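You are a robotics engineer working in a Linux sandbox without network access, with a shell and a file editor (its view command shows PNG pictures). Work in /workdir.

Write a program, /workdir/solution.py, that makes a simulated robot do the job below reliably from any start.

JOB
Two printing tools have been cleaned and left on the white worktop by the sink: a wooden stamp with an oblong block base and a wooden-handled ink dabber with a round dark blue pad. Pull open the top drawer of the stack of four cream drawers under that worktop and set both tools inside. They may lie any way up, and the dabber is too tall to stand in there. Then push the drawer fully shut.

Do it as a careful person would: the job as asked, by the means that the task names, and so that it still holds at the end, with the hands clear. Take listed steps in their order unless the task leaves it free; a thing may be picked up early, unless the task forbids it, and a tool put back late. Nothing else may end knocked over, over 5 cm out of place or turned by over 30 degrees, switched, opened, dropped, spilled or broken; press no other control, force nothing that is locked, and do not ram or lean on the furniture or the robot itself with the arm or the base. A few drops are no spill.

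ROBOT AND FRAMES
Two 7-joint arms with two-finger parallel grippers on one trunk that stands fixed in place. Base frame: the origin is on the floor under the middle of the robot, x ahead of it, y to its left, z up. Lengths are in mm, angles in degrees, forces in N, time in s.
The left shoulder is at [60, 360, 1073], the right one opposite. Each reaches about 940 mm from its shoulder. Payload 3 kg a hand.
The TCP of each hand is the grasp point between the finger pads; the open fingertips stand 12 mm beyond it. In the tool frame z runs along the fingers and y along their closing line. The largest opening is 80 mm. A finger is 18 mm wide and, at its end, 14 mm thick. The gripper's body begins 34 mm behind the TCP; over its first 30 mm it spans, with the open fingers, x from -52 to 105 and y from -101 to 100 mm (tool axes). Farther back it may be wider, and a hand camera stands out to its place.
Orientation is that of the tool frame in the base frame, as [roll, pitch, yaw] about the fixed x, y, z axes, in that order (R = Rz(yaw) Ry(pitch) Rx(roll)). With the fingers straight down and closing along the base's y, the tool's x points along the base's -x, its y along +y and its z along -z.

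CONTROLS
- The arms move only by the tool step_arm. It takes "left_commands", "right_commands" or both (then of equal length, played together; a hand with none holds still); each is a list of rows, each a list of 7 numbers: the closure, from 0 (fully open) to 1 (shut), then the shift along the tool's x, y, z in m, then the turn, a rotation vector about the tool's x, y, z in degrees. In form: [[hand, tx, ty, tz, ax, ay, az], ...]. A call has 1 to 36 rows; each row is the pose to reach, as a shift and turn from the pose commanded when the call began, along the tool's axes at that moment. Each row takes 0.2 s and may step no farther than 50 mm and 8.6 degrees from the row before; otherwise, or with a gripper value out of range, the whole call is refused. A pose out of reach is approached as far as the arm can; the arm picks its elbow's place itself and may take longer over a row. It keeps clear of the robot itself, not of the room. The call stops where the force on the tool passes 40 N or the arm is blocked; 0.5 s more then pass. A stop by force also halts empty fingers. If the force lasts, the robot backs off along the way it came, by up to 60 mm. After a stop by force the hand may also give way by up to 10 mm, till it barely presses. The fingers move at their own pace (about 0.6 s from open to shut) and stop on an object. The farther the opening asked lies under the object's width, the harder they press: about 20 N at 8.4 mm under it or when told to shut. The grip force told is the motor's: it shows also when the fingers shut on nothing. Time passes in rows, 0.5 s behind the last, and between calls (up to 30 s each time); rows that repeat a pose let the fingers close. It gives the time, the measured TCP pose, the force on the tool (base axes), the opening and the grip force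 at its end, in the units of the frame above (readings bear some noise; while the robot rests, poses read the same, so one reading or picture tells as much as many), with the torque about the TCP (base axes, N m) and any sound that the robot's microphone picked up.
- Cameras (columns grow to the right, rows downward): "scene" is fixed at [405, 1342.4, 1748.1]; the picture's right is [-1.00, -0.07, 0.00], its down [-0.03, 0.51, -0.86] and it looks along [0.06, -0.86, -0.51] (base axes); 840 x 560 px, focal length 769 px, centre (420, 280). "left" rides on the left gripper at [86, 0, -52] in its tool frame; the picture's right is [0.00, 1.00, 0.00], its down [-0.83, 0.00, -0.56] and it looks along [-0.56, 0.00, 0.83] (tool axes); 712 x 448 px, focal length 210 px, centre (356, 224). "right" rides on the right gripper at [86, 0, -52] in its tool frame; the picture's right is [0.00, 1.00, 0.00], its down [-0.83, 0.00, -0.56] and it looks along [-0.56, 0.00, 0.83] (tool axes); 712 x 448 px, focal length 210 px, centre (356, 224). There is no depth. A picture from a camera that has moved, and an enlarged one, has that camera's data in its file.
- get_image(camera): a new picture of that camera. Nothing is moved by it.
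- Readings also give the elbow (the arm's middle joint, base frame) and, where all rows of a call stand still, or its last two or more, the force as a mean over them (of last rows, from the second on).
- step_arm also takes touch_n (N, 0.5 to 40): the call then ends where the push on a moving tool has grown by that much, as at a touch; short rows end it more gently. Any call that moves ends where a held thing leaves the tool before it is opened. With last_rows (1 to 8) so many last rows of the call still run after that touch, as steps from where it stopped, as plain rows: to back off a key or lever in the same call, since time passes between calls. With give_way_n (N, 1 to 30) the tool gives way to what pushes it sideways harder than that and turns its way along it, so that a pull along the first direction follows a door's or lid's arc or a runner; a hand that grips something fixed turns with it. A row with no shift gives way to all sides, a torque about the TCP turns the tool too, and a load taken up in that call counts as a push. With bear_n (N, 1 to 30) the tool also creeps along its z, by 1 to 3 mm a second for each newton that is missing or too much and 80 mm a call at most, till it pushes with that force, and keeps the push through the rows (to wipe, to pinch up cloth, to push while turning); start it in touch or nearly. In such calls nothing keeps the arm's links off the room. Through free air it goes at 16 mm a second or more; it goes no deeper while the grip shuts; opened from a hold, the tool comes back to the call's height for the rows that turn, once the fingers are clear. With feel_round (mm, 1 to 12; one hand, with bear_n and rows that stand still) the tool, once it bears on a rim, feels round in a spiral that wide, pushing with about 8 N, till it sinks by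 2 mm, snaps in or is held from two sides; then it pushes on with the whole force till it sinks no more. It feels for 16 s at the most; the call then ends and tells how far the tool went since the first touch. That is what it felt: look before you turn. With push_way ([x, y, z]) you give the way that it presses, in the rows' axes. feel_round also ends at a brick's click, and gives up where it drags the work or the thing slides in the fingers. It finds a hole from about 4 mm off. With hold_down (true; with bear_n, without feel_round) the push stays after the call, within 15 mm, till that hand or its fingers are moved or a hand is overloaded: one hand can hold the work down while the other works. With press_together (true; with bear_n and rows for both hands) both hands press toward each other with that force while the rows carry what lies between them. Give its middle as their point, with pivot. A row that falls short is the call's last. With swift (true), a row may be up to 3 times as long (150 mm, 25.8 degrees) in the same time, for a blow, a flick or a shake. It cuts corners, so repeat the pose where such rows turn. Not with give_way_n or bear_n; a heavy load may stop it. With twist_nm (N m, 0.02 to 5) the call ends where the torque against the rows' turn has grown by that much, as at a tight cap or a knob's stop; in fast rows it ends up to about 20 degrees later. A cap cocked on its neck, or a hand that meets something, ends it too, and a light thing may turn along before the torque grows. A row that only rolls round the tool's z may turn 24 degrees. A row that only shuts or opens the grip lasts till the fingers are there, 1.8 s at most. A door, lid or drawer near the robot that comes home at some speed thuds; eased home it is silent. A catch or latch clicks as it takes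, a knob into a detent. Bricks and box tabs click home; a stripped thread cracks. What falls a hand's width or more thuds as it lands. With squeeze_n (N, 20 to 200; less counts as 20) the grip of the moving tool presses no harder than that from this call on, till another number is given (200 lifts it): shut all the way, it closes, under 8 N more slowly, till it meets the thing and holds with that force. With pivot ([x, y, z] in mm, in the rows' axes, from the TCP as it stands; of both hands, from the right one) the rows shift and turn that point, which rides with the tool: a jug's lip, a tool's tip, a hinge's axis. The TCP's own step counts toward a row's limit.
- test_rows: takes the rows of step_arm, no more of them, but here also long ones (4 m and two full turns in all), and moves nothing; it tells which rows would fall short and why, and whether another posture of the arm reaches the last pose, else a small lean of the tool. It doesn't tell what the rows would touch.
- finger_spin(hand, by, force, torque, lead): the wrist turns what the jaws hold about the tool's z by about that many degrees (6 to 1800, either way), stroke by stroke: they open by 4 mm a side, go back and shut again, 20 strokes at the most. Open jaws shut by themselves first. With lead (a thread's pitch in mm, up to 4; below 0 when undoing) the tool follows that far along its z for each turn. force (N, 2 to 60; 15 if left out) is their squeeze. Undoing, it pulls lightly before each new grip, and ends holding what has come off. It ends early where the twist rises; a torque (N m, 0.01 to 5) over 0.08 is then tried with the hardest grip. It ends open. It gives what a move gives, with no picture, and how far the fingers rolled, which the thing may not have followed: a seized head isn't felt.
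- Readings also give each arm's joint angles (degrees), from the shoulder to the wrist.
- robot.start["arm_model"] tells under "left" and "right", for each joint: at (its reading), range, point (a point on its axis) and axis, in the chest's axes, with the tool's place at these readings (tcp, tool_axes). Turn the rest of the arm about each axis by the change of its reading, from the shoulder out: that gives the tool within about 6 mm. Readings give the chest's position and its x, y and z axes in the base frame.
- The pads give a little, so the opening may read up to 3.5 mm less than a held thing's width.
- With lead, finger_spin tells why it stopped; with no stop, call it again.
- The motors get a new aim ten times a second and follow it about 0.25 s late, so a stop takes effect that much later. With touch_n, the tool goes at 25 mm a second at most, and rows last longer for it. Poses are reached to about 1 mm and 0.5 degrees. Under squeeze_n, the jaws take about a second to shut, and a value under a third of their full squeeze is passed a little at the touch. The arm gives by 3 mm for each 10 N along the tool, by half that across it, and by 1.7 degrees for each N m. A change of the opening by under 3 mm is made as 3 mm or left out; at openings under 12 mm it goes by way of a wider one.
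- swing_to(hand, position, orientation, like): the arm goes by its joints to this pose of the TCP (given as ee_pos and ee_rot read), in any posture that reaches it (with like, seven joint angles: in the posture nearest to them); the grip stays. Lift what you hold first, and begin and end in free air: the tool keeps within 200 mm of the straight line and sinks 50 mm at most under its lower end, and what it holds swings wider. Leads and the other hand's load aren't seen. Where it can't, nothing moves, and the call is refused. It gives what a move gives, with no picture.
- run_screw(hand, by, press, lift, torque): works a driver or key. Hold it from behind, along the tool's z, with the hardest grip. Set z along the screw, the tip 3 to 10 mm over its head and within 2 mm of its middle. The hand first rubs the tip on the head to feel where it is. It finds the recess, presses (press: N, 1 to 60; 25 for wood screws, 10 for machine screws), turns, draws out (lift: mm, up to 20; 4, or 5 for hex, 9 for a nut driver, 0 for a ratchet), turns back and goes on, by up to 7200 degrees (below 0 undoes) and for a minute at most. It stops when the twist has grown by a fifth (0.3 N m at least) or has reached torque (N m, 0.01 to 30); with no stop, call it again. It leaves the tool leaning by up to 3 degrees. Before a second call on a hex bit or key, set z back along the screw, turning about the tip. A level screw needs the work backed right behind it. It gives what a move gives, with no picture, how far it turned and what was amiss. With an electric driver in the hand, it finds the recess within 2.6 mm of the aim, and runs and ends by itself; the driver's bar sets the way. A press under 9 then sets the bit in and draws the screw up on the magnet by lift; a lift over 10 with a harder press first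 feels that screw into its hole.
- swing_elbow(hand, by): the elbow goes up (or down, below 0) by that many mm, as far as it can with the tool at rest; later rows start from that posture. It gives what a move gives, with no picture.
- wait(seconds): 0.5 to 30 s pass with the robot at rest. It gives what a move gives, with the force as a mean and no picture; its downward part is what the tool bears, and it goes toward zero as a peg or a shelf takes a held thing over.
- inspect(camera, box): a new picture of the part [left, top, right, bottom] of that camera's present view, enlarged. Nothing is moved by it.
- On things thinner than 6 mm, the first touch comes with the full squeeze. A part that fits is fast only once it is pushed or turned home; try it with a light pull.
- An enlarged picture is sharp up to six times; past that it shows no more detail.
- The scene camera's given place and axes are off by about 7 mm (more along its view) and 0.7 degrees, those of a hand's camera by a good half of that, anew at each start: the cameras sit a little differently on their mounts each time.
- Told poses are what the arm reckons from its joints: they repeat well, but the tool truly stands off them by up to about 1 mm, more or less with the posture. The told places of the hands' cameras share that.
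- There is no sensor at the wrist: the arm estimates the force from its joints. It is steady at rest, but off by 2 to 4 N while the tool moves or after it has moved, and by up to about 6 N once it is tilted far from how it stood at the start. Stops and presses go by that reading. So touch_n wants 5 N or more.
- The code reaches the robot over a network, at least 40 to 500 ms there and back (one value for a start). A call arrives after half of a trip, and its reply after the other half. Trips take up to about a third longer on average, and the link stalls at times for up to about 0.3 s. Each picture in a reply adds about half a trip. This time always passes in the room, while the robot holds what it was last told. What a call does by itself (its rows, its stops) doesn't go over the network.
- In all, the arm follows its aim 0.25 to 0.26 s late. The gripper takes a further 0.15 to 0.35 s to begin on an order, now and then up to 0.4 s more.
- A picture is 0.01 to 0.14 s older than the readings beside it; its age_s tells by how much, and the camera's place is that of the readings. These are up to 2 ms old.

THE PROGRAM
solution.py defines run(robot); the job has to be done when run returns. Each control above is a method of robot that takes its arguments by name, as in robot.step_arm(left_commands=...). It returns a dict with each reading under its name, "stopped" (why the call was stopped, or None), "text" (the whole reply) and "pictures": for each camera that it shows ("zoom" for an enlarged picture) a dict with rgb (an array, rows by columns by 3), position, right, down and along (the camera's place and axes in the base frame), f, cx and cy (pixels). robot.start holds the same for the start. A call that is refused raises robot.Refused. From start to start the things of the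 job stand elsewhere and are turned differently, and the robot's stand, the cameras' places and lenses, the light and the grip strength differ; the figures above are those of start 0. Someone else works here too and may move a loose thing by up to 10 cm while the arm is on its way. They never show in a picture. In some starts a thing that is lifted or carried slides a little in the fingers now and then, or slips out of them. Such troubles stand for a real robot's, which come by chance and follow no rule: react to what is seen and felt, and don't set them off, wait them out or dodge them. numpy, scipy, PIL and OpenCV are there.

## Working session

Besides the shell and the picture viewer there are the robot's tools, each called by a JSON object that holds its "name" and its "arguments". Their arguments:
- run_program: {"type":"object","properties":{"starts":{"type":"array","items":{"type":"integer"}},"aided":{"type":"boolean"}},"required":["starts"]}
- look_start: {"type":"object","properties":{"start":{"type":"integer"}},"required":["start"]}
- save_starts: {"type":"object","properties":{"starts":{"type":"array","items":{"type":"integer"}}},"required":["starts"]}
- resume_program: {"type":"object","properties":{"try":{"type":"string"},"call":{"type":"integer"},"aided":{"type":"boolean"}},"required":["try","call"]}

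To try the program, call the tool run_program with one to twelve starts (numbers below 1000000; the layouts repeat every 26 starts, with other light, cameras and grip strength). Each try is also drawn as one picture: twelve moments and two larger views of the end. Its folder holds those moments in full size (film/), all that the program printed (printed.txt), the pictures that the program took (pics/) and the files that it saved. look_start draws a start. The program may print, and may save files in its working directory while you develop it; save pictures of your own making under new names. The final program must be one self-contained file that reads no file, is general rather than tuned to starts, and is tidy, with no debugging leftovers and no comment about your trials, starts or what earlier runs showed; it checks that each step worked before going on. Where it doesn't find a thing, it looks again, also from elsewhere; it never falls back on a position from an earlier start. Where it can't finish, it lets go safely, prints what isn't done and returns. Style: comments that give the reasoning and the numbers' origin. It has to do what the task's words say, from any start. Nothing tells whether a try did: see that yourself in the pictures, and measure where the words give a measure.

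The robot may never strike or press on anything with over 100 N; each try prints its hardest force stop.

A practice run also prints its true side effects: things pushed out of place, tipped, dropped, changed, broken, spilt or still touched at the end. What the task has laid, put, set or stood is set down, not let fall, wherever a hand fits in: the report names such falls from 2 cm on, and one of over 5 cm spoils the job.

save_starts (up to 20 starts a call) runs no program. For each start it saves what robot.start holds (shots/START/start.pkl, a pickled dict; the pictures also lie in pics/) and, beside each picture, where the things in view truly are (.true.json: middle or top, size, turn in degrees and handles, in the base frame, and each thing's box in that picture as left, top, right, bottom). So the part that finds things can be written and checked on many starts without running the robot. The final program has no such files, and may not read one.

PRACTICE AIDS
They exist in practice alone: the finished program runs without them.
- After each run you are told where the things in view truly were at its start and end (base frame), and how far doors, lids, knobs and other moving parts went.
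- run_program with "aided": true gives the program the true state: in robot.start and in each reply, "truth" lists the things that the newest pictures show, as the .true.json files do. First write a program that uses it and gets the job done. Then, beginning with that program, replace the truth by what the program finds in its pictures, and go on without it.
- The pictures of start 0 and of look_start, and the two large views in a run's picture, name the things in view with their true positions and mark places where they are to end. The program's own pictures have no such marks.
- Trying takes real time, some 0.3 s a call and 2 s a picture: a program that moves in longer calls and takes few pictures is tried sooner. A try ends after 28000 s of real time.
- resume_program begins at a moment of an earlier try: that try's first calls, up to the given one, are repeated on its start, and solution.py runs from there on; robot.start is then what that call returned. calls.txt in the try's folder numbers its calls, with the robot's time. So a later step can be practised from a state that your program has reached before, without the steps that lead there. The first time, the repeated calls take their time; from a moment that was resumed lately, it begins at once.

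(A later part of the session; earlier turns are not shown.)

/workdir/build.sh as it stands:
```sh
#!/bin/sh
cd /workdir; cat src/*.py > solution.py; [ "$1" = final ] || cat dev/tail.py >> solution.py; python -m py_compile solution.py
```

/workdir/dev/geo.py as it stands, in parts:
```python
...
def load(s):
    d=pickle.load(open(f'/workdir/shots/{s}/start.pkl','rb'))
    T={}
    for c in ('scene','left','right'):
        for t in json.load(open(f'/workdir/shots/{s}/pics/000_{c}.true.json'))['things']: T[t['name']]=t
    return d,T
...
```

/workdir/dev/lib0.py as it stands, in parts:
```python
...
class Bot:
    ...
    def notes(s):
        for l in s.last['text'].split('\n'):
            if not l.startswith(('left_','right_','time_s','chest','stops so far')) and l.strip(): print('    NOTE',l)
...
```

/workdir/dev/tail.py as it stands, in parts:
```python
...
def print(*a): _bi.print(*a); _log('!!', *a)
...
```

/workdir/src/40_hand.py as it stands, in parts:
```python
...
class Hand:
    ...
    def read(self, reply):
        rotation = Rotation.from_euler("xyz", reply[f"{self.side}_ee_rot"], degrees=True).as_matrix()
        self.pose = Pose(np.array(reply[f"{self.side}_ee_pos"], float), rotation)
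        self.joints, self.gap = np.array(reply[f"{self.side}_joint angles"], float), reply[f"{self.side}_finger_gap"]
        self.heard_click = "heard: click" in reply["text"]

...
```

{"name": "run_program", "arguments": {"starts": [156]}}

```text
start 156: the program ran to its end; ended at 222 s after 79 calls; force stops 0; side effects: none; picture: runs/043_start156/film.png
truly, at the start (base frame, mm): top sink unit drawer middle [788.0, 123.0, 788.0], slid to 0.0 (shut 0.0, open 455.0); thank you stamp middle [745.0, 106.0, 945.0], turned 147.0 degrees; ink dabber middle [872.0, -42.0, 957.0], turned 164.0 degrees
truly, at the end (base frame, mm): top sink unit drawer middle [788.0, 123.0, 788.0], slid to 0.1 (shut 0.0, open 455.0); thank you stamp middle [788.0, 210.0, 802.0], turned 147.0 degrees; ink dabber middle [703.0, 38.0, 786.0], turned 47.0 degrees
truly, parts that move: top sink unit drawer slides from 0 (shut) to 455 (open) mm: 0 at the start, 0 to 294.8 on the way, 0.1 at the end; second sink unit drawer slides from 0 (shut) to 455 (open) mm: 0 at the start, 0 to 0 on the way, 0 at the end; third sink unit drawer slides from 0 (shut) to 455 (open) mm: 0 at the start, 0 to 0 on the way, 0 at the end
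Done: both tools are in the drawer and it is shut.
```

```bash
cd /workdir && sed -n 140,215p src/20_vision.py; cat dev/slot2d.py; ls runs | tail -30; python - <<'E'
import sys; sys.path.insert(0,'dev')
import geo,json
for s in (15,20,18):
    d,T=geo.load(s)
    for k,t in T.items(): print(s,k,{a:b for a,b in t.items() if a not in('name','box')})
E
```

```text
def lathe(*profile):
    """Points round a turned part, from its (height, radius) pairs."""
    angles = np.radians(np.arange(0, 360, 22.5))
    return np.array([(r * np.cos(a), r * np.sin(a), z) for z, r in profile for a in angles])


RUBBER, WOOD, BLUE = range(3)

# The tools, measured in close-ups, standing on z = 0. parts: convex pieces with their colours.
# rests: the turns from upright in which one can lie still. balls: (x, y, z, radius) that fill it.
# holds: height on the handle, tilt of the hand and mm short of the handle's middle, for taking it
# as it stands, the best first. More tilt reaches farther but brings the camera down to the
# surface, so it needs a higher hold; the last is by the fingertips, at the arm's full stretch.
# The dabber is taken at a slant so that a turn of the wrist lays it down.
Shape = namedtuple("Shape", "name parts rests balls holds")
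DABBER = Shape("ink dabber",
               [(lathe((0, 17.8), (10.8, 22.2), (23.2, 9.2)), BLUE), (lathe((23.2, 8.2), (70, 8.2)), WOOD),
                (lathe((70, 8.2), (85.2, 12), (95, 3)), WOOD)],
               [np.eye(3), turn(Y, 98)],
               np.array([(x, y, 10, 10) for x, y in ((14, 0), (-14, 0), (0, 14), (0, -14))]
                        + [(0, 0, z, 10) for z in (30, 45, 60)] + [(0, 0, 83, 13)], float),
               [(60, 45, 0), (80, 48, 0), (80, 60, 0), (80, 30, 0), (87, 62, 8)])
STAMP = Shape("stamp",
              [(grid((-28, 28), (-12, 12), (0, 3.8)), RUBBER), (grid((-31, 31), (-14.5, 14.5), (3.8, 20)), WOOD),
               (lathe((20, 7), (46, 6)), WOOD), (lathe((46, 6), (59.2, 11.5), (70, 3.8)), WOOD)],
              [np.eye(3), turn(X, 93), turn(Y, 90), turn(Y, 116.6)],
              np.array([(x, y, 10, 10) for x in (-23, 0, 23) for y in (-7, 7)]
                       + [(0, 0, 35, 9), (0, 0, 58, 12.5)], float),
              [(49, 15, 0), (49, 30, 0), (49, 0, 0), (57, 45, 0), (61, 53, 0), (64, 56, 8)])
TOOLS = (STAMP, DABBER)


def corners(shape):
    return np.vstack([points for points, _ in shape.parts])


def resting(shape, rotation, x, y, level):
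    """The pose of a tool so turned, on a level, with the middle of its axis over (x, y)."""
    points = corners(shape)
    middle = rotation[:, 2] * points[:, 2].max() / 2
    return Pose(np.array([x - middle[0], y - middle[1], level - (points @ rotation[2]).min()]), rotation)


def colour_maps(view, white_points):
    """How wooden and how dark blue each pixel is (0 to 1), against the white at those points."""
    seen = white_points[view.sample(view.seen, white_points) > 0.99]
    white = [np.median(view.sample(view.log[..., c], seen) if len(seen) > 20 else view.log[..., c]) for c in range(3)]
    red, green, blue = np.moveaxis(view.log - np.float32(white), -1, 0)
    warm = red - blue
    # In these logarithms the wood has red 0.9 over blue, with green about half way between;
    # the red bottle's green is as low as its blue. The pad is dark with blue 0.4 over red, or
    # less where it is close to black.
    wood = ramp(warm, 0.3, 0.6) * ramp((green - blue) / np.maximum(warm, 0.1), 0.15, 0.3)
    return wood * view.seen, ramp(-warm - green / 10, 0.15, 0.3) * ramp(-green, 0.5, 0.9) * view.seen


class Patch:
    """The colour maps of a view round one place, at about a pixel per mm, to lay silhouettes on."""
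    SIZE = 260

    def __init__(self, view, maps, place):
        self.view, self.middle = view, view.project(place)
        # The wide lens stretches things toward the picture's rim.
        distance = np.linalg.norm(place - view.camera.p)
        self.zoom = distance / view.f * (view.depth(place) / distance) ** 1.5
        warp = np.column_stack([np.eye(2) * self.zoom, self.SIZE / 2 - self.middle * self.zoom])
        self.seen, self.wood, self.blue = (cv2.warpAffine(m, warp, (self.SIZE, self.SIZE)) for m in (view.seen, *maps))
        self.gain = {WOOD: 2 * self.wood - self.seen, BLUE: 2 * self.blue - self.seen}

    def draw(self, shape, pose):
        labels = np.zeros((self.SIZE, self.SIZE), np.uint8)
        parts = [(pose(points), colour) for points, colour in shape.parts]
        for points, colour in sorted(parts, key=lambda part: -np.linalg.norm(part[0].mean(0) - self.view.camera.p)):
            pixels = np.clip((self.view.project(points) - self.middle) * self.zoom + self.SIZE / 2, -1e4, 1e4)
import numpy as np, sys
from scipy.optimize import differential_evolution
def dens(P):
    P=np.array(P,float); return np.vstack([np.linspace(a,b,max(2,int(np.linalg.norm(b-a)/1.5))) for a,b in zip(P,np.roll(P,-1,0))])
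def sym(pr): return dens([(r,z) for z,r in pr]+[(-r,z) for z,r in pr[::-1]])
TOOL={'dab':sym([(0,18.5),(5,22.5),(11,23.5),(17,19),(23,10),(25,9),(70,9),(78,12),(84,13),(90,11),(95,4)]),
      'sta':sym([(0,16),(21,16),(21,8),(46,7),(53,11),(59,12.5),(65,10.5),(70,4)])}
# hand: (ahead, back)
HAND=dens([(9,-12),(9,8),(10,34),(21,34),(52,50),(56,90),(-31,90),(-31,64),(-21,34),(-10,34),(-9,8),(-9,-12)])
def sd(P,b):
    d=np.maximum(np.array([b[0],b[2]])-P,P-np.array([b[1],b[3]]))
    return (np.linalg.norm(np.maximum(d,0),axis=1)+np.minimum(d.max(1),0)).min()
def rot(P,a):
    a=np.radians(a); return np.c_[P[:,0]*np.cos(a)-P[:,1]*np.sin(a),P[:,0]*np.sin(a)+P[:,1]*np.cos(a)]
O=float(sys.argv[1])
B=[(37.5-O,55.5-O,700,877),(40-O,67.5-O,700,845),(-3.5,200,880,910),(55,200,855,880)]
def clear(n,h,dl,x,z,a,window=False):
    T=rot(TOOL[n],a)+(x,z); tcp=rot(np.array([[0,h]]),a)[0]+(x,z); H=rot(HAND,a+dl)+tcp
    P=np.vstack([T,H]); c=min(sd(P,b) for b in B)
    if window: c=min(c,P[:,1].min()-845)
    return c,tcp,T[:,1].min()
if __name__=='__main__' and len(sys.argv)>2:
  for n,h in (('dab',86),('sta',61)):
    for dl in (5,10,15,20):
        r=differential_evolution(lambda v:-clear(n,h,dl,*v,True)[0],[(-30,10),(845,870),(0,40)],seed=0,tol=1e-3,maxiter=40)
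        print(n,dl,'window',r.x.round(1),round(-r.fun,1),end=' | ')
        for z in (845,835,820,810,800,785,775):
            r=differential_evolution(lambda v:-clear(n,h,dl,v[0],z,v[1])[0],[(-30,60),(0,50)],seed=0,tol=1e-3,maxiter=25)
            print(z,r.x.round(0),round(-r.fun,1),end=' ')
        print(flush=True)
030_start142
030_start143
030_start144
030_start145
030_start146
030_start147
031_start148
031_start149
031_start150
031_start151
031_start152
031_start153
031_start154
031_start155
032_start148
033_start148
034_start148
035_start148
036_start148
037_start148
038_start156
038_start157
038_start158
038_start159
038_start160
038_start161
038_start162
038_start163
038_start164
043_start156
15 top sink unit drawer {'centre': [503.0, -541.0, 788.0], 'handles': [[336.0, -374.0, 805.0]], 'moves': 'slides', 'axis': [-0.71, 0.71, 0.0], 'now': 0.0, 'shut_open': [0.0, 455.0]}
15 thank you stamp {'centre': [578.0, -437.0, 945.0], 'size': [64.0, 32.0, 70.0], 'yaw': -77.0, 'tilt': 0, 'foot_top_z': [910.0, 980.0]}
15 ink dabber {'centre': [596.0, -605.0, 957.0], 'size': [48.0, 48.0, 95.0], 'yaw': -48.0, 'tilt': 0, 'foot_top_z': [910.0, 1005.0]}
15 washing-up liquid {'centre': [580.0, -835.0, 1022.0], 'size': [78.0, 50.0, 225.0], 'yaw': -135.0, 'tilt': 0, 'foot_top_z': [910.0, 1135.0]}
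20 top sink unit drawer {'centre': [503.0, -541.0, 788.0], 'handles': [[336.0, -374.0, 805.0]], 'moves': 'slides', 'axis': [-0.71, 0.71, 0.0], 'now': 0.0, 'shut_open': [0.0, 455.0]}
20 thank you stamp {'centre': [605.0, -334.0, 945.0], 'size': [64.0, 32.0, 70.0], 'yaw': 150.0, 'tilt': 0, 'foot_top_z': [910.0, 980.0]}
20 ink dabber {'centre': [487.0, -363.0, 957.0], 'size': [48.0, 48.0, 95.0], 'yaw': -177.0, 'tilt': 0, 'foot_top_z': [910.0, 1005.0]}
20 plastic cup {'centre': [660.0, -589.0, 952.0], 'size': [71.0, 68.0, 83.0], 'yaw': 45.0, 'tilt': 0, 'foot_top_z': [910.0, 993.0]}
18 top sink unit drawer {'centre': [538.0, -506.0, 788.0], 'handles': [[371.0, -339.0, 805.0]], 'moves': 'slides', 'axis': [-0.71, 0.71, 0.0], 'now': 0.0, 'shut_open': [0.0, 455.0]}
18 thank you stamp {'centre': [599.0, -391.0, 945.0], 'size': [64.0, 32.0, 70.0], 'yaw': -55.0, 'tilt': 0, 'foot_top_z': [910.0, 980.0]}
18 ink dabber {'centre': [445.0, -610.0, 957.0], 'size': [48.0, 48.0, 95.0], 'yaw': -104.0, 'tilt': 0, 'foot_top_z': [910.0, 1005.0]}
```

{"name": "run_program", "arguments": {"starts": [165,166,167,168,169,170,171,172,173,174,175,176]}}

```text
start 165: the program ran to its end; ended at 238 s after 79 calls; force stops 0; side effects: none; picture: runs/044_start165/film.png
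truly, at the start (base frame, mm): top sink unit drawer middle [739.0, -127.0, 788.0], slid to 0.0 (shut 0.0, open 455.0); thank you stamp middle [708.0, 11.0, 945.0], turned -153.0 degrees; ink dabber middle [818.0, -290.0, 957.0], turned -48.0 degrees
truly, at the end (base frame, mm): top sink unit drawer middle [739.0, -127.0, 788.0], slid to 0.0 (shut 0.0, open 455.0); thank you stamp middle [721.0, -45.0, 802.0], turned 178.0 degrees; ink dabber middle [649.0, -215.0, 786.0], turned -98.0 degrees
truly, parts that move: top sink unit drawer slides from 0 (shut) to 455 (open) mm: 0 at the start, 0 to 294.6 on the way, 0 at the end; second sink unit drawer slides from 0 (shut) to 455 (open) mm: 0 at the start, 0 to 0 on the way, 0 at the end; third sink unit drawer slides from 0 (shut) to 455 (open) mm: 0 at the start, 0 to 0 on the way, 0 at the end
Done: both tools are in the drawer and it is shut.

start 166: the program ran to its end; ended at 205 s after 78 calls; force stops 0; side effects: none; picture: runs/044_start166/film.png
truly, at the start (base frame, mm): top sink unit drawer middle [738.0, 73.0, 788.0], slid to 0.0 (shut 0.0, open 455.0); thank you stamp middle [529.0, -7.0, 945.0], turned 57.0 degrees; ink dabber middle [551.0, -93.0, 957.0], turned 71.0 degrees
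truly, at the end (base frame, mm): top sink unit drawer middle [738.0, 73.0, 788.0], slid to 0.0 (shut 0.0, open 455.0); thank you stamp middle [737.0, -16.0, 802.0], turned 72.0 degrees; ink dabber middle [651.0, 156.0, 786.0], turned 93.0 degrees
truly, parts that move: top sink unit drawer slides from 0 (shut) to 455 (open) mm: 0 at the start, 0 to 295.9 on the way, 0 at the end; second sink unit drawer slides from 0 (shut) to 455 (open) mm: 0 at the start, 0 to 0 on the way, 0 at the end; third sink unit drawer slides from 0 (shut) to 455 (open) mm: 0 at the start, 0 to 0 on the way, 0 at the end
Done: both tools are in the drawer and it is shut.

start 167: the program ran to its end; ended at 238 s after 81 calls; force stops 0; side effects: none; picture: runs/044_start167/film.png
truly, at the start (base frame, mm): top sink unit drawer middle [789.0, -177.0, 788.0], slid to 0.0 (shut 0.0, open 455.0); thank you stamp middle [883.0, 39.0, 945.0], turned 1.0 degrees; ink dabber middle [796.0, 11.0, 957.0], turned -126.0 degrees
truly, at the end (base frame, mm): top sink unit drawer middle [788.0, -177.0, 788.0], slid to 0.0 (shut 0.0, open 455.0); thank you stamp middle [788.0, -260.0, 802.0], turned -29.0 degrees
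truly, parts that move: top sink unit drawer slides from 0 (shut) to 455 (open) mm: 0 at the start, 0 to 296.2 on the way, 0 at the end; second sink unit drawer slides from 0 (shut) to 455 (open) mm: 0 at the start, 0 to 0 on the way, 0 at the end; third sink unit drawer slides from 0 (shut) to 455 (open) mm: 0 at the start, 0 to 0 on the way, 0 at the end; tap lever turns from 0 (shut) to 40 (open) degrees: -0 at the start, -0 to -0 on the way, -0 at the end; tap spout turns from 0 (shut) to 60 (open) degrees: 0 at the start, 0 to 0 on the way, 0 at the end
Done: both tools are in the drawer and it is shut.

start 168: the program ran to its end; ended at 228 s after 79 calls; force stops 0; side effects: none; picture: runs/044_start168/film.png
truly, at the start (base frame, mm): top sink unit drawer middle [788.0, -27.0, 788.0], slid to 0.0 (shut 0.0, open 455.0); thank you stamp middle [583.0, 102.0, 945.0], turned 81.0 degrees; ink dabber middle [673.0, -20.0, 957.0], turned -77.0 degrees
truly, at the end (base frame, mm): top sink unit drawer middle [788.0, -27.0, 788.0], slid to 0.1 (shut 0.0, open 455.0); thank you stamp middle [786.0, -116.0, 802.0], turned 81.0 degrees; ink dabber middle [701.0, 54.0, 786.0], turned -91.0 degrees
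truly, parts that move: top sink unit drawer slides from 0 (shut) to 455 (open) mm: 0 at the start, 0 to 296.7 on the way, 0.1 at the end; second sink unit drawer slides from 0 (shut) to 455 (open) mm: 0 at the start, 0 to 0 on the way, 0 at the end; third sink unit drawer slides from 0 (shut) to 455 (open) mm: 0 at the start, 0 to 0 on the way, 0 at the end
Done: both tools are in the drawer and it is shut.

start 169: the program ran to its end; ended at 225 s after 79 calls; force stops 0; side effects: none; picture: runs/044_start169/film.png
truly, at the start (base frame, mm): top sink unit drawer middle [739.0, -127.0, 788.0], slid to 0.0 (shut 0.0, open 455.0); thank you stamp middle [859.0, 104.0, 945.0], turned -70.0 degrees; ink dabber middle [749.0, -170.0, 957.0], turned 58.0 degrees; plastic cup middle [960.0, 86.0, 952.0], turned 90.0 degrees; tap spout middle [952.0, 460.0, 1182.0], turned to 0.0 degrees (shut 0.0, open 60.0)
truly, at the end (base frame, mm): top sink unit drawer middle [739.0, -127.0, 788.0], slid to -0.0 (shut 0.0, open 455.0); thank you stamp middle [733.0, -211.0, 802.0], turned -104.0 degrees; ink dabber middle [651.0, -216.0, 786.0], turned 94.0 degrees
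truly, parts that move: top sink unit drawer slides from 0 (shut) to 455 (open) mm: 0 at the start, 0 to 295.3 on the way, -0 at the end; tap spout turns from 0 (shut) to 60 (open) degrees: 0 at the start, 0 to 0 on the way, 0 at the end; second sink unit drawer slides from 0 (shut) to 455 (open) mm: 0 at the start, 0 to 0 on the way, 0 at the end; third sink unit drawer slides from 0 (shut) to 455 (open) mm: 0 at the start, 0 to 0 on the way, 0 at the end; tap lever turns from 0 (shut) to 40 (open) degrees: -0 at the start, -0 to -0 on the way, -0 at the end
Done: both tools are in the drawer and it is shut.

start 170: the program ran to its end; ended at 217 s after 79 calls; force stops 0; side effects: none; picture: runs/044_start170/film.png
truly, at the start (base frame, mm): top sink unit drawer middle [738.0, 23.0, 788.0], slid to 0.0 (shut 0.0, open 455.0); thank you stamp middle [644.0, 149.0, 945.0], turned 160.0 degrees; ink dabber middle [681.0, -23.0, 957.0], turned -119.0 degrees
truly, at the end (base frame, mm): top sink unit drawer middle [738.0, 23.0, 788.0], slid to -0.0 (shut 0.0, open 455.0); thank you stamp middle [724.0, -68.0, 802.0], turned 160.0 degrees; ink dabber middle [651.0, 101.0, 786.0], turned -86.0 degrees
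truly, parts that move: top sink unit drawer slides from 0 (shut) to 455 (open) mm: 0 at the start, 0 to 296.6 on the way, -0 at the end; second sink unit drawer slides from 0 (shut) to 455 (open) mm: 0 at the start, 0 to 0 on the way, 0 at the end; third sink unit drawer slides from 0 (shut) to 455 (open) mm: 0 at the start, 0 to 0 on the way, 0 at the end
Done: both tools are in the drawer and it is shut.

start 171: the program ran to its end; ended at 101 s after 37 calls; force stops 0; side effects: none; picture: runs/044_start171/film.png
truly, at the start (base frame, mm): top sink unit drawer middle [503.0, -541.0, 788.0], slid to 0.0 (shut 0.0, open 455.0); thank you stamp middle [578.0, -437.0, 945.0], turned -77.0 degrees; ink dabber middle [596.0, -605.0, 957.0], turned -48.0 degrees
truly, at the end (base frame, mm): top sink unit drawer middle [503.0, -541.0, 788.0], slid to 0.1 (shut 0.0, open 455.0); thank you stamp middle [578.0, -437.0, 945.0], turned -77.0 degrees; ink dabber middle [596.0, -605.0, 957.0], turned -48.0 degrees
truly, parts that move: top sink unit drawer slides from 0 (shut) to 455 (open) mm: 0 at the start, 0 to 80 on the way, 0.1 at the end; second sink unit drawer slides from 0 (shut) to 455 (open) mm: 0 at the start, 0 to 0 on the way, 0 at the end; third sink unit drawer slides from 0 (shut) to 455 (open) mm: 0 at the start, 0 to 0 on the way, 0 at the end
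Giving up: the drawer meets the robot's platform after 80 mm, and the tools do not fit through the 22 mm that this leaves open.
Not done: the stamp is not put away; the ink dabber is not put away.

start 172: the program ran to its end; ended at 367 s after 129 calls; force stops 0; side effects: none; picture: runs/044_start172/film.png
truly, at the start (base frame, mm): top sink unit drawer middle [788.0, -77.0, 788.0], slid to 0.0 (shut 0.0, open 455.0); thank you stamp middle [816.0, 7.0, 945.0], turned -89.0 degrees; ink dabber middle [795.0, -100.0, 957.0], turned -121.0 degrees
truly, at the end (base frame, mm): top sink unit drawer middle [788.0, -77.0, 788.0], slid to 0.0 (shut 0.0, open 455.0); thank you stamp middle [798.0, -161.0, 802.0], turned -116.0 degrees; ink dabber middle [714.0, -156.0, 786.0], turned -77.0 degrees
truly, parts that move: top sink unit drawer slides from 0 (shut) to 455 (open) mm: 0 at the start, 0 to 307.2 on the way, 0 at the end; second sink unit drawer slides from 0 (shut) to 455 (open) mm: 0 at the start, 0 to 0 on the way, 0 at the end; third sink unit drawer slides from 0 (shut) to 455 (open) mm: 0 at the start, 0 to 0 on the way, 0 at the end
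At the drawer: the left hand stopped early (stopped in row 3 (left hand): the held thing left the tool; the commanded pose is now the measured one).
At the drawer: the drawer's bar was not caught.
Done: both tools are in the drawer and it is shut.

start 173: the program ran to its end; ended at 241 s after 78 calls; force stops 0; side effects: none; picture: runs/044_start173/film.png
truly, at the start (base frame, mm): top sink unit drawer middle [838.0, -127.0, 788.0], slid to 0.0 (shut 0.0, open 455.0); thank you stamp middle [724.0, 75.0, 945.0], turned -47.0 degrees; ink dabber middle [748.0, -212.0, 957.0], turned -38.0 degrees; plastic cup middle [1060.0, 126.0, 952.0], turned 90.0 degrees
truly, at the end (base frame, mm): top sink unit drawer middle [838.0, -127.0, 788.0], slid to 0.1 (shut 0.0, open 455.0); thank you stamp middle [824.0, -214.0, 802.0], turned -48.0 degrees; ink dabber middle [754.0, -41.0, 786.0], turned -98.0 degrees
truly, parts that move: top sink unit drawer slides from 0 (shut) to 455 (open) mm: 0 at the start, 0 to 296.1 on the way, 0.1 at the end; second sink unit drawer slides from 0 (shut) to 455 (open) mm: 0 at the start, 0 to 0 on the way, 0 at the end; third sink unit drawer slides from 0 (shut) to 455 (open) mm: 0 at the start, 0 to 0 on the way, 0 at the end
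Done: both tools are in the drawer and it is shut.

start 174: the program ran to its end; ended at 458 s after 214 calls; force stops 0; side effects: none; picture: runs/044_start174/film.png
truly, at the start (base frame, mm): top sink unit drawer middle [538.0, -506.0, 788.0], slid to 0.0 (shut 0.0, open 455.0); thank you stamp middle [599.0, -391.0, 945.0], turned -55.0 degrees; ink dabber middle [445.0, -610.0, 957.0], turned -104.0 degrees
truly, at the end (base frame, mm): top sink unit drawer middle [538.0, -506.0, 788.0], slid to 0.0 (shut 0.0, open 455.0); thank you stamp middle [599.0, -391.0, 945.0], turned -55.0 degrees; ink dabber middle [462.0, -382.0, 929.0], turned 43.0 degrees
truly, parts that move: top sink unit drawer slides from 0 (shut) to 455 (open) mm: 0 at the start, 0 to 95.8 on the way, 0 at the end; second sink unit drawer slides from 0 (shut) to 455 (open) mm: 0 at the start, 0 to 0 on the way, 0 at the end; third sink unit drawer slides from 0 (shut) to 455 (open) mm: 0 at the start, 0 to 0 on the way, 0 at the end
Looking again: the ink dabber is 67 mm from where it was seen.
Looking again: the right hand stopped early (stopped in row 4 (right hand): the held thing left the tool; the commanded pose is now the measured one).
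Not done: the stamp is not put away; the ink dabber is not put away.

start 175: the program ran to its end; ended at 223 s after 79 calls; force stops 0; side effects: none; picture: runs/044_start175/film.png
truly, at the start (base frame, mm): top sink unit drawer middle [738.0, -77.0, 788.0], slid to 0.0 (shut 0.0, open 455.0); thank you stamp middle [589.0, 104.0, 945.0], turned -156.0 degrees; ink dabber middle [651.0, -133.0, 957.0], turned -162.0 degrees; plastic cup middle [854.0, 0.0, 952.0], turned 90.0 degrees
truly, at the end (base frame, mm): top sink unit drawer middle [738.0, -77.0, 788.0], slid to 0.0 (shut 0.0, open 455.0); thank you stamp middle [723.0, -162.0, 802.0], turned 174.0 degrees; ink dabber middle [655.0, 13.0, 786.0], turned -26.0 degrees
truly, parts that move: top sink unit drawer slides from 0 (shut) to 455 (open) mm: 0 at the start, 0 to 296.6 on the way, 0 at the end; second sink unit drawer slides from 0 (shut) to 455 (open) mm: 0 at the start, 0 to 0 on the way, 0 at the end; third sink unit drawer slides from 0 (shut) to 455 (open) mm: 0 at the start, 0 to 0 on the way, 0 at the end
Done: both tools are in the drawer and it is shut.

start 176: the program ran to its end; ended at 100 s after 37 calls; force stops 0; side effects: none; picture: runs/044_start176/film.png
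truly, at the start (base frame, mm): top sink unit drawer middle [503.0, -541.0, 788.0], slid to 0.0 (shut 0.0, open 455.0); thank you stamp middle [605.0, -334.0, 945.0], turned 150.0 degrees; ink dabber middle [487.0, -363.0, 957.0], turned -177.0 degrees; plastic cup middle [660.0, -589.0, 952.0], turned 45.0 degrees
truly, at the end (base frame, mm): top sink unit drawer middle [503.0, -541.0, 788.0], slid to 0.1 (shut 0.0, open 455.0); thank you stamp middle [605.0, -334.0, 945.0], turned 150.0 degrees; ink dabber middle [487.0, -363.0, 957.0], turned -177.0 degrees
truly, parts that move: top sink unit drawer slides from 0 (shut) to 455 (open) mm: 0 at the start, 0 to 80.3 on the way, 0.1 at the end; second sink unit drawer slides from 0 (shut) to 455 (open) mm: 0 at the start, 0 to 0 on the way, 0 at the end; third sink unit drawer slides from 0 (shut) to 455 (open) mm: 0 at the start, 0 to 0 on the way, 0 at the end
Giving up: the drawer meets the robot's platform after 80 mm, and the tools do not fit through the 22 mm that this leaves open.
Not done: the stamp is not put away; the ink dabber is not put away.
```

View /workdir/runs/044_start174/film.png

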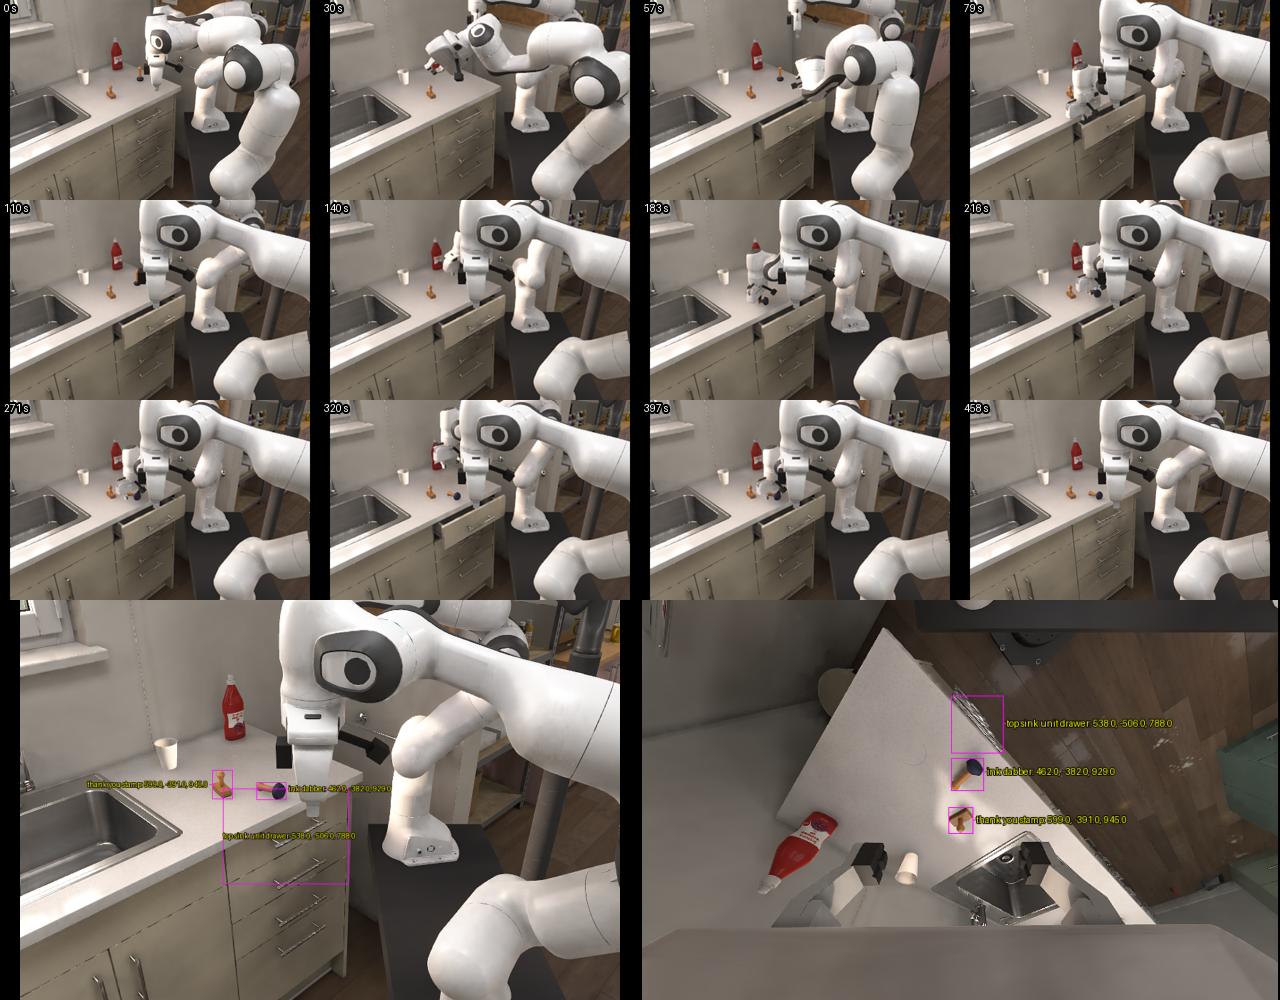

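```bash
cd /workdir && ls runs/044_start174 runs/044_start174/pics | head -80; cut -c1-220 runs/044_start174/calls.txt | sed -n 25,110p; cat dev/sheet2.py
```

```text
runs/044_start174:
calls.txt
film
film.png
pics
printed.txt
solution.py

runs/044_start174/pics:
000_left.json
000_left.png
000_right.json
000_right.png
000_scene.json
000_scene.png
005_right.json
005_right.png
044_right.json
044_right.png
046_right.json
046_right.png
055_right.json
055_right.png
059_right.json
059_right.png
061_right.json
061_right.png
079_right.json
079_right.png
083_right.json
083_right.png
085_right.json
085_right.png
099_right.json
099_right.png
103_right.json
103_right.png
106_right.json
106_right.png
119_right.json
119_right.png
123_right.json
123_right.png
125_right.json
125_right.png
139_right.json
139_right.png
142_right.json
142_right.png
144_right.json
144_right.png
158_right.json
158_right.png
161_right.json
161_right.png
163_right.json
163_right.png
177_right.json
177_right.png
180_right.json
180_right.png
182_right.json
182_right.png
195_right.json
195_right.png
199_right.json
199_right.png
201_right.json
201_right.png
214_right.json
214_right.png
217_right.json
217_right.png
220_right.json
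220_right.png
232_right.json
232_right.png
25 75.3 s step_arm
26 78.8 s step_arm
27 82.4 s step_arm
28 84.4 s step_arm
29 86.0 s swing_to
30 87.8 s swing_to
31 98.8 s step_arm
32 98.9 s get_image
33 101.5 s step_arm
34 101.6 s get_image
35 102.1 s test_rows
36 104.3 s step_arm
37 106.3 s swing_to
38 108.1 s swing_to
39 110.0 s swing_to
40 112.3 s step_arm
41 112.4 s get_image
42 114.5 s swing_to
43 125.1 s step_arm
44 125.2 s get_image
45 127.8 s step_arm
46 127.9 s get_image
47 129.1 s step_arm
48 132.3 s step_arm
49 133.5 s step_arm
50 134.9 s step_arm
51 136.3 s step_arm
52 137.9 s step_arm
53 139.8 s step_arm
54 139.9 s test_rows
55 142.1 s step_arm
56 143.8 s step_arm
57 145.6 s swing_to
58 147.4 s swing_to
59 149.2 s swing_to
60 151.5 s step_arm
61 151.6 s get_image
62 153.8 s swing_to
63 163.8 s step_arm
64 163.9 s get_image
65 166.7 s step_arm
66 166.8 s get_image
67 168.0 s step_arm
68 171.6 s step_arm
69 172.8 s step_arm
70 175.6 s step_arm
71 180.6 s step_arm
72 182.7 s step_arm
73 184.5 s step_arm
74 184.7 s test_rows
75 187.5 s step_arm
76 189.1 s step_arm
77 191.0 s step_arm
78 191.2 s get_image
79 193.2 s swing_to
80 200.7 s step_arm
81 200.8 s get_image
82 203.6 s step_arm
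83 203.7 s get_image
84 205.1 s step_arm
85 208.9 s step_arm
86 210.1 s step_arm
87 212.9 s step_arm
88 216.3 s step_arm
89 218.2 s step_arm
90 219.9 s step_arm
91 220.0 s test_rows
92 222.8 s step_arm
93 224.5 s step_arm
94 225.8 s step_arm
95 225.9 s get_image
96 228.1 s swing_to
97 235.2 s step_arm
98 235.3 s get_image
99 238.0 s step_arm
100 238.2 s get_image
101 239.3 s step_arm
102 243.2 s step_arm
103 244.4 s step_arm
104 246.8 s step_arm
105 248.7 s step_arm
106 250.6 s step_arm
107 252.2 s step_arm
108 252.4 s test_rows
109 255.2 s step_arm
110 256.6 s step_arm
from PIL import Image, ImageDraw
import glob,sys
fs=[f for f in sorted(glob.glob(f'/workdir/runs/{sys.argv[1]}/pics/*.png')) if 'scene' not in f][2:]
W,H=445,280; im=Image.new('RGB',(W*3,H*((len(fs)+2)//3)))
for i,f in enumerate(fs):
    p=Image.open(f).convert('RGB').resize((W,H)); ImageDraw.Draw(p).text((4,4),f.split('/')[-1],fill=(255,255,0)); im.paste(p,(i%3*W,i//3*H))
im.save('/workdir/dev/s148.png')
```

```bash
cd /workdir && grep -H -v '^Done' runs/0[2-4]*/printed.txt | grep -i 'left the\|slipp\|not caught\|missed\|does not pass\|no longer\|from where' | cut -c1-170 | tail -50; echo; cut -c1-200 runs/044_start172/calls.txt | awk '{printf "%s:%s:%s ", $1,$2,$4}'; ls runs/044_start172/film; cat dev/tail.py; cat dev/inject.py
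```

```text
runs/020_start18/printed.txt:Looking again: the ink dabber is no longer as it was seen.
runs/021_start1006/printed.txt:Looking again: the ink dabber is 55 mm from where it was seen.
runs/022_start1027/printed.txt:Looking again: the ink dabber is no longer as it was seen.
runs/022_start1035/printed.txt:Looking again: the ink dabber is 82 mm from where it was seen.
runs/023_start1019/printed.txt:Looking again: the stamp is no longer as it was seen.
runs/023_start1020/printed.txt:Looking again: the ink dabber is 69 mm from where it was seen.
runs/023_start1021/printed.txt:Looking again: the stamp is no longer as it was seen.
runs/024_start1021/printed.txt:Looking again: the stamp is no longer as it was seen.
runs/024_start1021/printed.txt:Looking again: the ink dabber is 24 mm from where it was seen.
runs/024_start1021/printed.txt:Looking again: the ink dabber is no longer as it was seen.
runs/024_start1021/printed.txt:Looking again: the ink dabber is no longer as it was seen.
runs/024_start1021/printed.txt:Looking again: the ink dabber is no longer as it was seen.
runs/024_start1021/printed.txt:Looking again: the right hand stopped early (stopped in row 1 (right hand): the held thing left the tool; the commanded pose is now the mea
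runs/024_start1021/printed.txt:Looking again: the left hand stopped early (stopped in row 7 (left hand): the held thing left the tool; the commanded pose is now the measu
runs/024_start1039/printed.txt:Looking again: the ink dabber is 66 mm from where it was seen.
runs/026_start1042/printed.txt:Looking again: the ink dabber is 80 mm from where it was seen.
runs/027_start1071/printed.txt:Looking again: the ink dabber is 80 mm from where it was seen.
runs/027_start1072/printed.txt:Looking again: the ink dabber is 82 mm from where it was seen.
runs/027_start1073/printed.txt:Looking again: the ink dabber is 64 mm from where it was seen.
runs/027_start1074/printed.txt:Looking again: the ink dabber is 63 mm from where it was seen.
runs/028_start114/printed.txt:Looking again: the ink dabber is 94 mm from where it was seen.
runs/029_start127/printed.txt:Looking again: the ink dabber is 76 mm from where it was seen.
runs/029_start128/printed.txt:Looking again: the ink dabber is 62 mm from where it was seen.
runs/029_start130/printed.txt:Looking again: the ink dabber is 27 mm from where it was seen.
runs/030_start140/printed.txt:Looking again: the ink dabber is 63 mm from where it was seen.
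runs/031_start148/printed.txt:Looking again: the ink dabber is 98 mm from where it was seen.
runs/031_start151/printed.txt:Looking again: the ink dabber is 54 mm from where it was seen.
runs/031_start152/printed.txt:Looking again: the ink dabber is 74 mm from where it was seen.
runs/032_start148/printed.txt:Looking again: the ink dabber does not pass the slot.
runs/038_start156/printed.txt:Giving up: there is no room to slide the drawer far enough from where the robot stands.
runs/038_start157/printed.txt:Looking again: the ink dabber is 68 mm from where it was seen.
runs/038_start162/printed.txt:Looking again: the ink dabber is 52 mm from where it was seen.
runs/038_start164/printed.txt:Looking again: the ink dabber is 68 mm from where it was seen.
runs/044_start172/printed.txt:At the drawer: the left hand stopped early (stopped in row 3 (left hand): the held thing left the tool; the commanded pose is now the measur
runs/044_start172/printed.txt:At the drawer: the drawer's bar was not caught.
runs/044_start174/printed.txt:Looking again: the ink dabber is 67 mm from where it was seen.
runs/044_start174/printed.txt:Looking again: the right hand stopped early (stopped in row 4 (right hand): the held thing left the tool; the commanded pose is now the meas

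1:7.6:step_arm 2:10.3:step_arm 3:14.3:step_arm 4:14.5:get_image 5:26.8:swing_to 6:28.6:swing_to 7:39.5:step_arm 8:41.4:swing_to 9:43.1:swing_to 10:46.9:step_arm 11:50.3:step_arm 12:53.0:step_arm 13:54.3:step_arm 14:54.5:test_rows 15:61.2:step_arm 16:69.1:step_arm 17:72.7:step_arm 18:75.2:step_arm 19:80.5:step_arm 20:80.7:test_rows 21:82.1:step_arm 22:84.2:swing_to 23:86.2:swing_to 24:88.3:swing_to 25:90.5:step_arm 26:103.6:step_arm 27:103.8:get_image 28:106.7:step_arm 29:106.9:get_image 30:108.5:step_arm 31:113.4:step_arm 32:114.7:step_arm 33:116.8:step_arm 34:124.3:step_arm 35:127.0:step_arm 36:129.3:step_arm 37:129.6:test_rows 38:133.9:step_arm 39:135.6:step_arm 40:137.1:step_arm 41:137.3:get_image 42:139.2:swing_to 43:140.9:swing_to 44:150.6:step_arm 45:150.8:get_image 46:153.7:step_arm 47:153.9:get_image 48:155.4:step_arm 49:160.1:step_arm 50:161.4:step_arm 51:163.9:step_arm 52:171.6:step_arm 53:173.3:step_arm 54:175.0:step_arm 55:175.3:test_rows 56:179.4:step_arm 57:181.1:step_arm 58:183.4:step_arm 59:183.6:get_image 60:185.8:swing_to 61:188.2:swing_to 62:193.5:step_arm 63:195.6:swing_to 64:197.6:swing_to 65:199.7:swing_to 66:204.0:step_arm 67:207.5:step_arm 68:210.4:step_arm 69:212.2:step_arm 70:218.9:step_arm 71:224.6:step_arm 72:226.3:step_arm 73:230.8:step_arm 74:231.0:test_rows 75:232.3:step_arm 76:234.1:swing_to 77:235.9:swing_to 78:238.0:step_arm 79:244.1:step_arm 80:245.9:swing_to 81:247.7:swing_to 82:251.0:step_arm 83:254.5:step_arm 84:257.7:step_arm 85:260.3:step_arm 86:264.8:step_arm 87:265.0:test_rows 88:266.3:step_arm 89:268.1:swing_to 90:269.9:swing_to 91:271.9:step_arm 92:277.5:step_arm 93:279.3:swing_to 94:281.1:swing_to 95:284.6:step_arm 96:288.1:step_arm 97:291.0:step_arm 98:292.3:step_arm 99:295.2:step_arm 100:296.6:step_arm 101:299.9:step_arm 102:301.1:step_arm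 103:304.1:step_arm 104:305.6:step_arm 105:308.5:step_arm 106:309.7:step_arm 107:312.3:step_arm 108:317.2:step_arm 109:317.4:test_rows 110:318.7:step_arm 111:320.7:swing_to 112:322.6:swing_to 113:324.9:step_arm 114:330.4:step_arm 115:332.3:swing_to 116:334.2:swing_to 117:337.7:step_arm 118:341.2:step_arm 119:344.1:step_arm 120:345.4:step_arm 121:348.5:step_arm 122:353.1:step_arm 123:354.8:step_arm 124:359.7:step_arm 125:359.9:test_rows 126:361.2:step_arm 127:362.9:swing_to 128:364.6:swing_to 129:366.7:step_arm 00_0s.png
01_27s.png
02_53s.png
03_75s.png
04_104s.png
05_134s.png
06_160s.png
07_193s.png
08_231s.png
09_272s.png
10_321s.png
11_367s.png


# ---- development instrumentation
import time as _time, pickle as _pickle, traceback as _tb
np.set_printoptions(precision=1, suppress=True, linewidth=200)
import builtins as _bi
_LOG = open('log.txt', 'w')
def _log(*a): _bi.print(*a, file=_LOG, flush=True)
def print(*a): _bi.print(*a); _log('!!', *a)
class _Spy:
    def __init__(s, r): s.r = r; s.start = r.start; s.Refused = r.Refused; s.n = 0; s.truth = {}; s.note(r.start)
    def note(s, rep):
        for t in rep.get('truth', []) or []: s.truth[t['name']] = t
    def __getattr__(s, name):
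        f = getattr(s.r, name)
        def g(**kw):
            s.n += 1
            try: rep = f(**kw)
            except s.Refused as e: _log(f'  #{s.n} {name} REFUSED {e}'); raise
            s.note(rep)
            h = kw.get('hand') or kw.get('camera') or ('left' if 'left_commands' in kw else 'right')
            notes = [l for l in rep['text'].split('\n') if l.strip() and not l.startswith(('left_', 'right_', 'time_s', 'chest', 'stops so far')) and 'joints allow' not in l]
            if f'{h}_ee_pos' in rep and name != 'get_image':
                p = np.array(rep[f'{h}_ee_pos']); c = _JOB.cabinet.inverse()(p) if _JOB and _JOB.cabinet else p
                try: hd = [x for x in _JOB.hands if x.side == h][0]; cl = round(_JOB.room(hd).clearance(hd.arm.balls(np.array(rep[h+"_joint angles"]), None)))
                except Exception: cl = None
                for t in rep.get('truth', []) or []:
                    if t['name'] in ('ink dabber', 'thank you stamp') and rep[h + '_finger_gap'] < 60 and np.linalg.norm(p - t['centre']) < 90:
                        notes.insert(0, f"INHAND {Rotation.from_euler('xyz', rep[h + '_ee_rot'], degrees=True).inv().apply(np.array(t['centre']) - p)} tilt {t['tilt']}")
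                if cl is not None and cl < 15: notes.append(f'ARMCLEAR {cl}')
                _log(f'  #{s.n} {rep["time_s"]} {name} {h[0]} c{c} F{rep[h+"_force"]} gap {rep[h+"_finger_gap"]} q{[int(x) for x in rep[h+"_joint angles"]]}', {k: v for k, v in kw.items() if k == "touch_n"} or '', *notes)
            else: _log(f'  #{s.n} {name} {h}', *(notes if name != 'get_image' else []))
            return rep
        return g
_JOB = None; _SPY = None
_init = Job.__init__
def _ji(s, robot):
    global _JOB
    _init(s, robot); _JOB = s
Job.__init__ = _ji
def _wrap(cls, name, show=None):
    f = getattr(cls, name)
    def g(s, *a, **k):
        t = _time.time(); r = f(s, *a, **k)
        _log(f'> {name} {_time.time()-t:.1f}s', show(s, r) if show else ''); return r
    setattr(cls, name, g)
def _hp(s, P): 
    c = s.cabinet.inverse() @ P
    return f'{c.p} head {bearing(np.cross(c.R[:,1],Z)):.0f} tilt {np.degrees(np.arctan2(-c.R[2,0],-c.R[2,2])):.0f}'
_wrap(Job, 'plan_slides', lambda s, r: r and (len(r), int(r[0].merit), r[0].grip.hand.side, r[0].grip[1:], r[0].gate, r[0].opening))
_wrap(Job, 'plan_pick', lambda s, r: r and (int(r.merit), r.hand.side, r.seen.shape.name, _hp(s, r.grasp)))
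_wrap(Job, 'plan_setting', lambda s, r: r and (int(r.merit), _hp(s, r.way[0]), _hp(s, r.way[-1]), _hp(s, r.ending[-1])))
_ft = find_tool; _k = [0]
def find_tool(shape, view, cabinet, surface, *a):
    views = [view]; r = _ft(shape, view, cabinet, surface, *a); _k[0] += 1
    _pickle.dump(dict(shape=shape.name, views=[dict(rgb=v.rgb.astype(np.uint8), seen=v.seen.astype(np.uint8), p=v.camera.p, R=v.camera.R, f=v.f, centre=v.centre) for v in views], cab=tuple(cabinet), surface=tuple(surface), before=[(tuple(b.pose), b.upright, b.level) for b in a if b], truth=_SPY.truth), open(f'ft{_k[0]:02d}.pkl', 'wb'))
    t = _SPY.truth.get('ink dabber' if shape is DABBER else 'thank you stamp')
    mid = r and r.pose(corners(shape)[:, 2].max() / 2 * Z)
    _log(f'> find{_k[0]} {shape.name} z{surface.z}:', r and f'c{cabinet.inverse()(mid)} up {r.upright} m {r.match:.2f}', r and t and f'err {mid - t["centre"]} tilt {t["tilt"]}' or '')
    return r
_fc = find_cabinet
def find_cabinet(views):
    r = _fc(views); t = _SPY.truth.get('top sink unit drawer')
    _log('> cabinet', r and (r.p, round(bearing(r.R[:, 0]), 2)), r and t and f'true bar at {r.inverse()(t["handles"][0])}'); return r
_run = run
def run(robot):
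    global _SPY
    _SPY = _Spy(robot)
    try: _run(_SPY)
    except Exception: print(_tb.format_exc())

# ---- fault injection for testing the recovery
_rng = None; _done = set(); _put = Job.put
def _bad_put(s, hand, seen, held):
    global _rng
    if _rng is None: _rng = np.random.default_rng(int(s.robot.start['pictures']['left']['rgb'].sum()))
    if seen.shape.name in _done: return _put(s, hand, seen, held)
    _done.add(seen.shape.name)
    mode = _rng.choice(MODES[seen.shape.name]); print('INJECT', seen.shape.name, mode)
    if mode == 'none': return _put(s, hand, seen, held)
    if mode == 'stand':
        plan = s.plan_setting(hand, hand.motion(), seen._replace(upright=False), held, s.drawer_floor())
        if plan is None: print('no stand plan'); return _put(s, hand, seen, held)
        return _put(s, hand, seen._replace(upright=False), held)
    up = hand.aim.shifted(35 * Z); hand.move([up], step=12)
    if mode == 'top':
        for _ in range(30):
            a = _rng.uniform(0, 2 * np.pi); p = Pose(up.p + 10 * Z, turn((np.cos(a), np.sin(a), 0), 50) @ up.R)
            if hand.motion().line([p], s.room(hand, without=seen.shape), 40): hand.move([p]); break
    else:
        plan = s.plan_setting(hand, Motion(hand.arm, hand.joints), seen, held, s.drawer_floor())
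        if plan: hand.move([Pose(plan.way[1].p, plan.way[1].R)], step=20)
    hand.set_gap(40); hand.set_gap(0)
    raise Trouble('injected slip')
Job.put = _bad_put
MODES = {'stamp': ['drawer', 'top'], 'ink dabber': ['stand']}
_M = {'stamp': ['top', 'top', 'drawer', 'none'], 'ink dabber': ['top', 'top', 'top', 'drawer', 'stand']}
```

View /workdir/runs/044_start172/film.png

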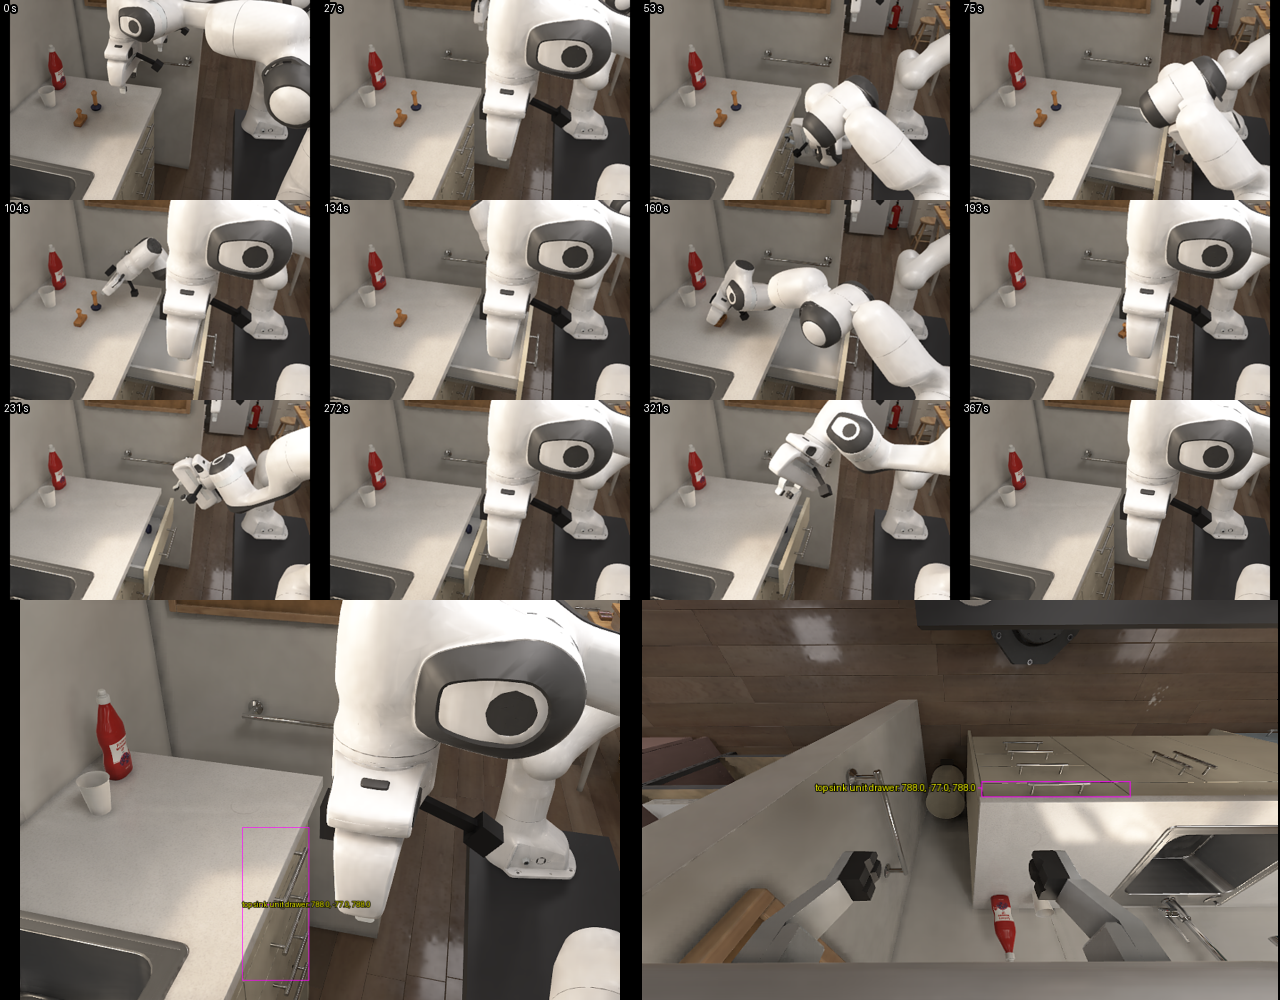

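```bash
cd /workdir && python - <<'E'
s=open('dev/tail.py').read()
if 'DRAWER' not in s:
    s=s.replace("""                if cl is not None and cl < 15""","""                for t in rep.get('truth', []) or []:
                    if t['name'] == 'top sink unit drawer' and c[2] < 830: notes.insert(0, f"DRAWER {t['now']}")
                if cl is not None and cl < 15""")
    open('dev/tail.py','w').write(s)
E
./build.sh; cat dev/lg.sh
```

```text
#!/bin/sh
# usage: lg.sh run from to [width]
awk -v a=$2 -v b=$3 '/^  #/{n=substr($1,2)+0} n>=a && n<=b' runs/$1/log.txt | grep -v get_image | sed 's/step_arm //; s/  */ /g; s/, /,/g; s/np.float64//g' | cut -c1-${4:-330}
```

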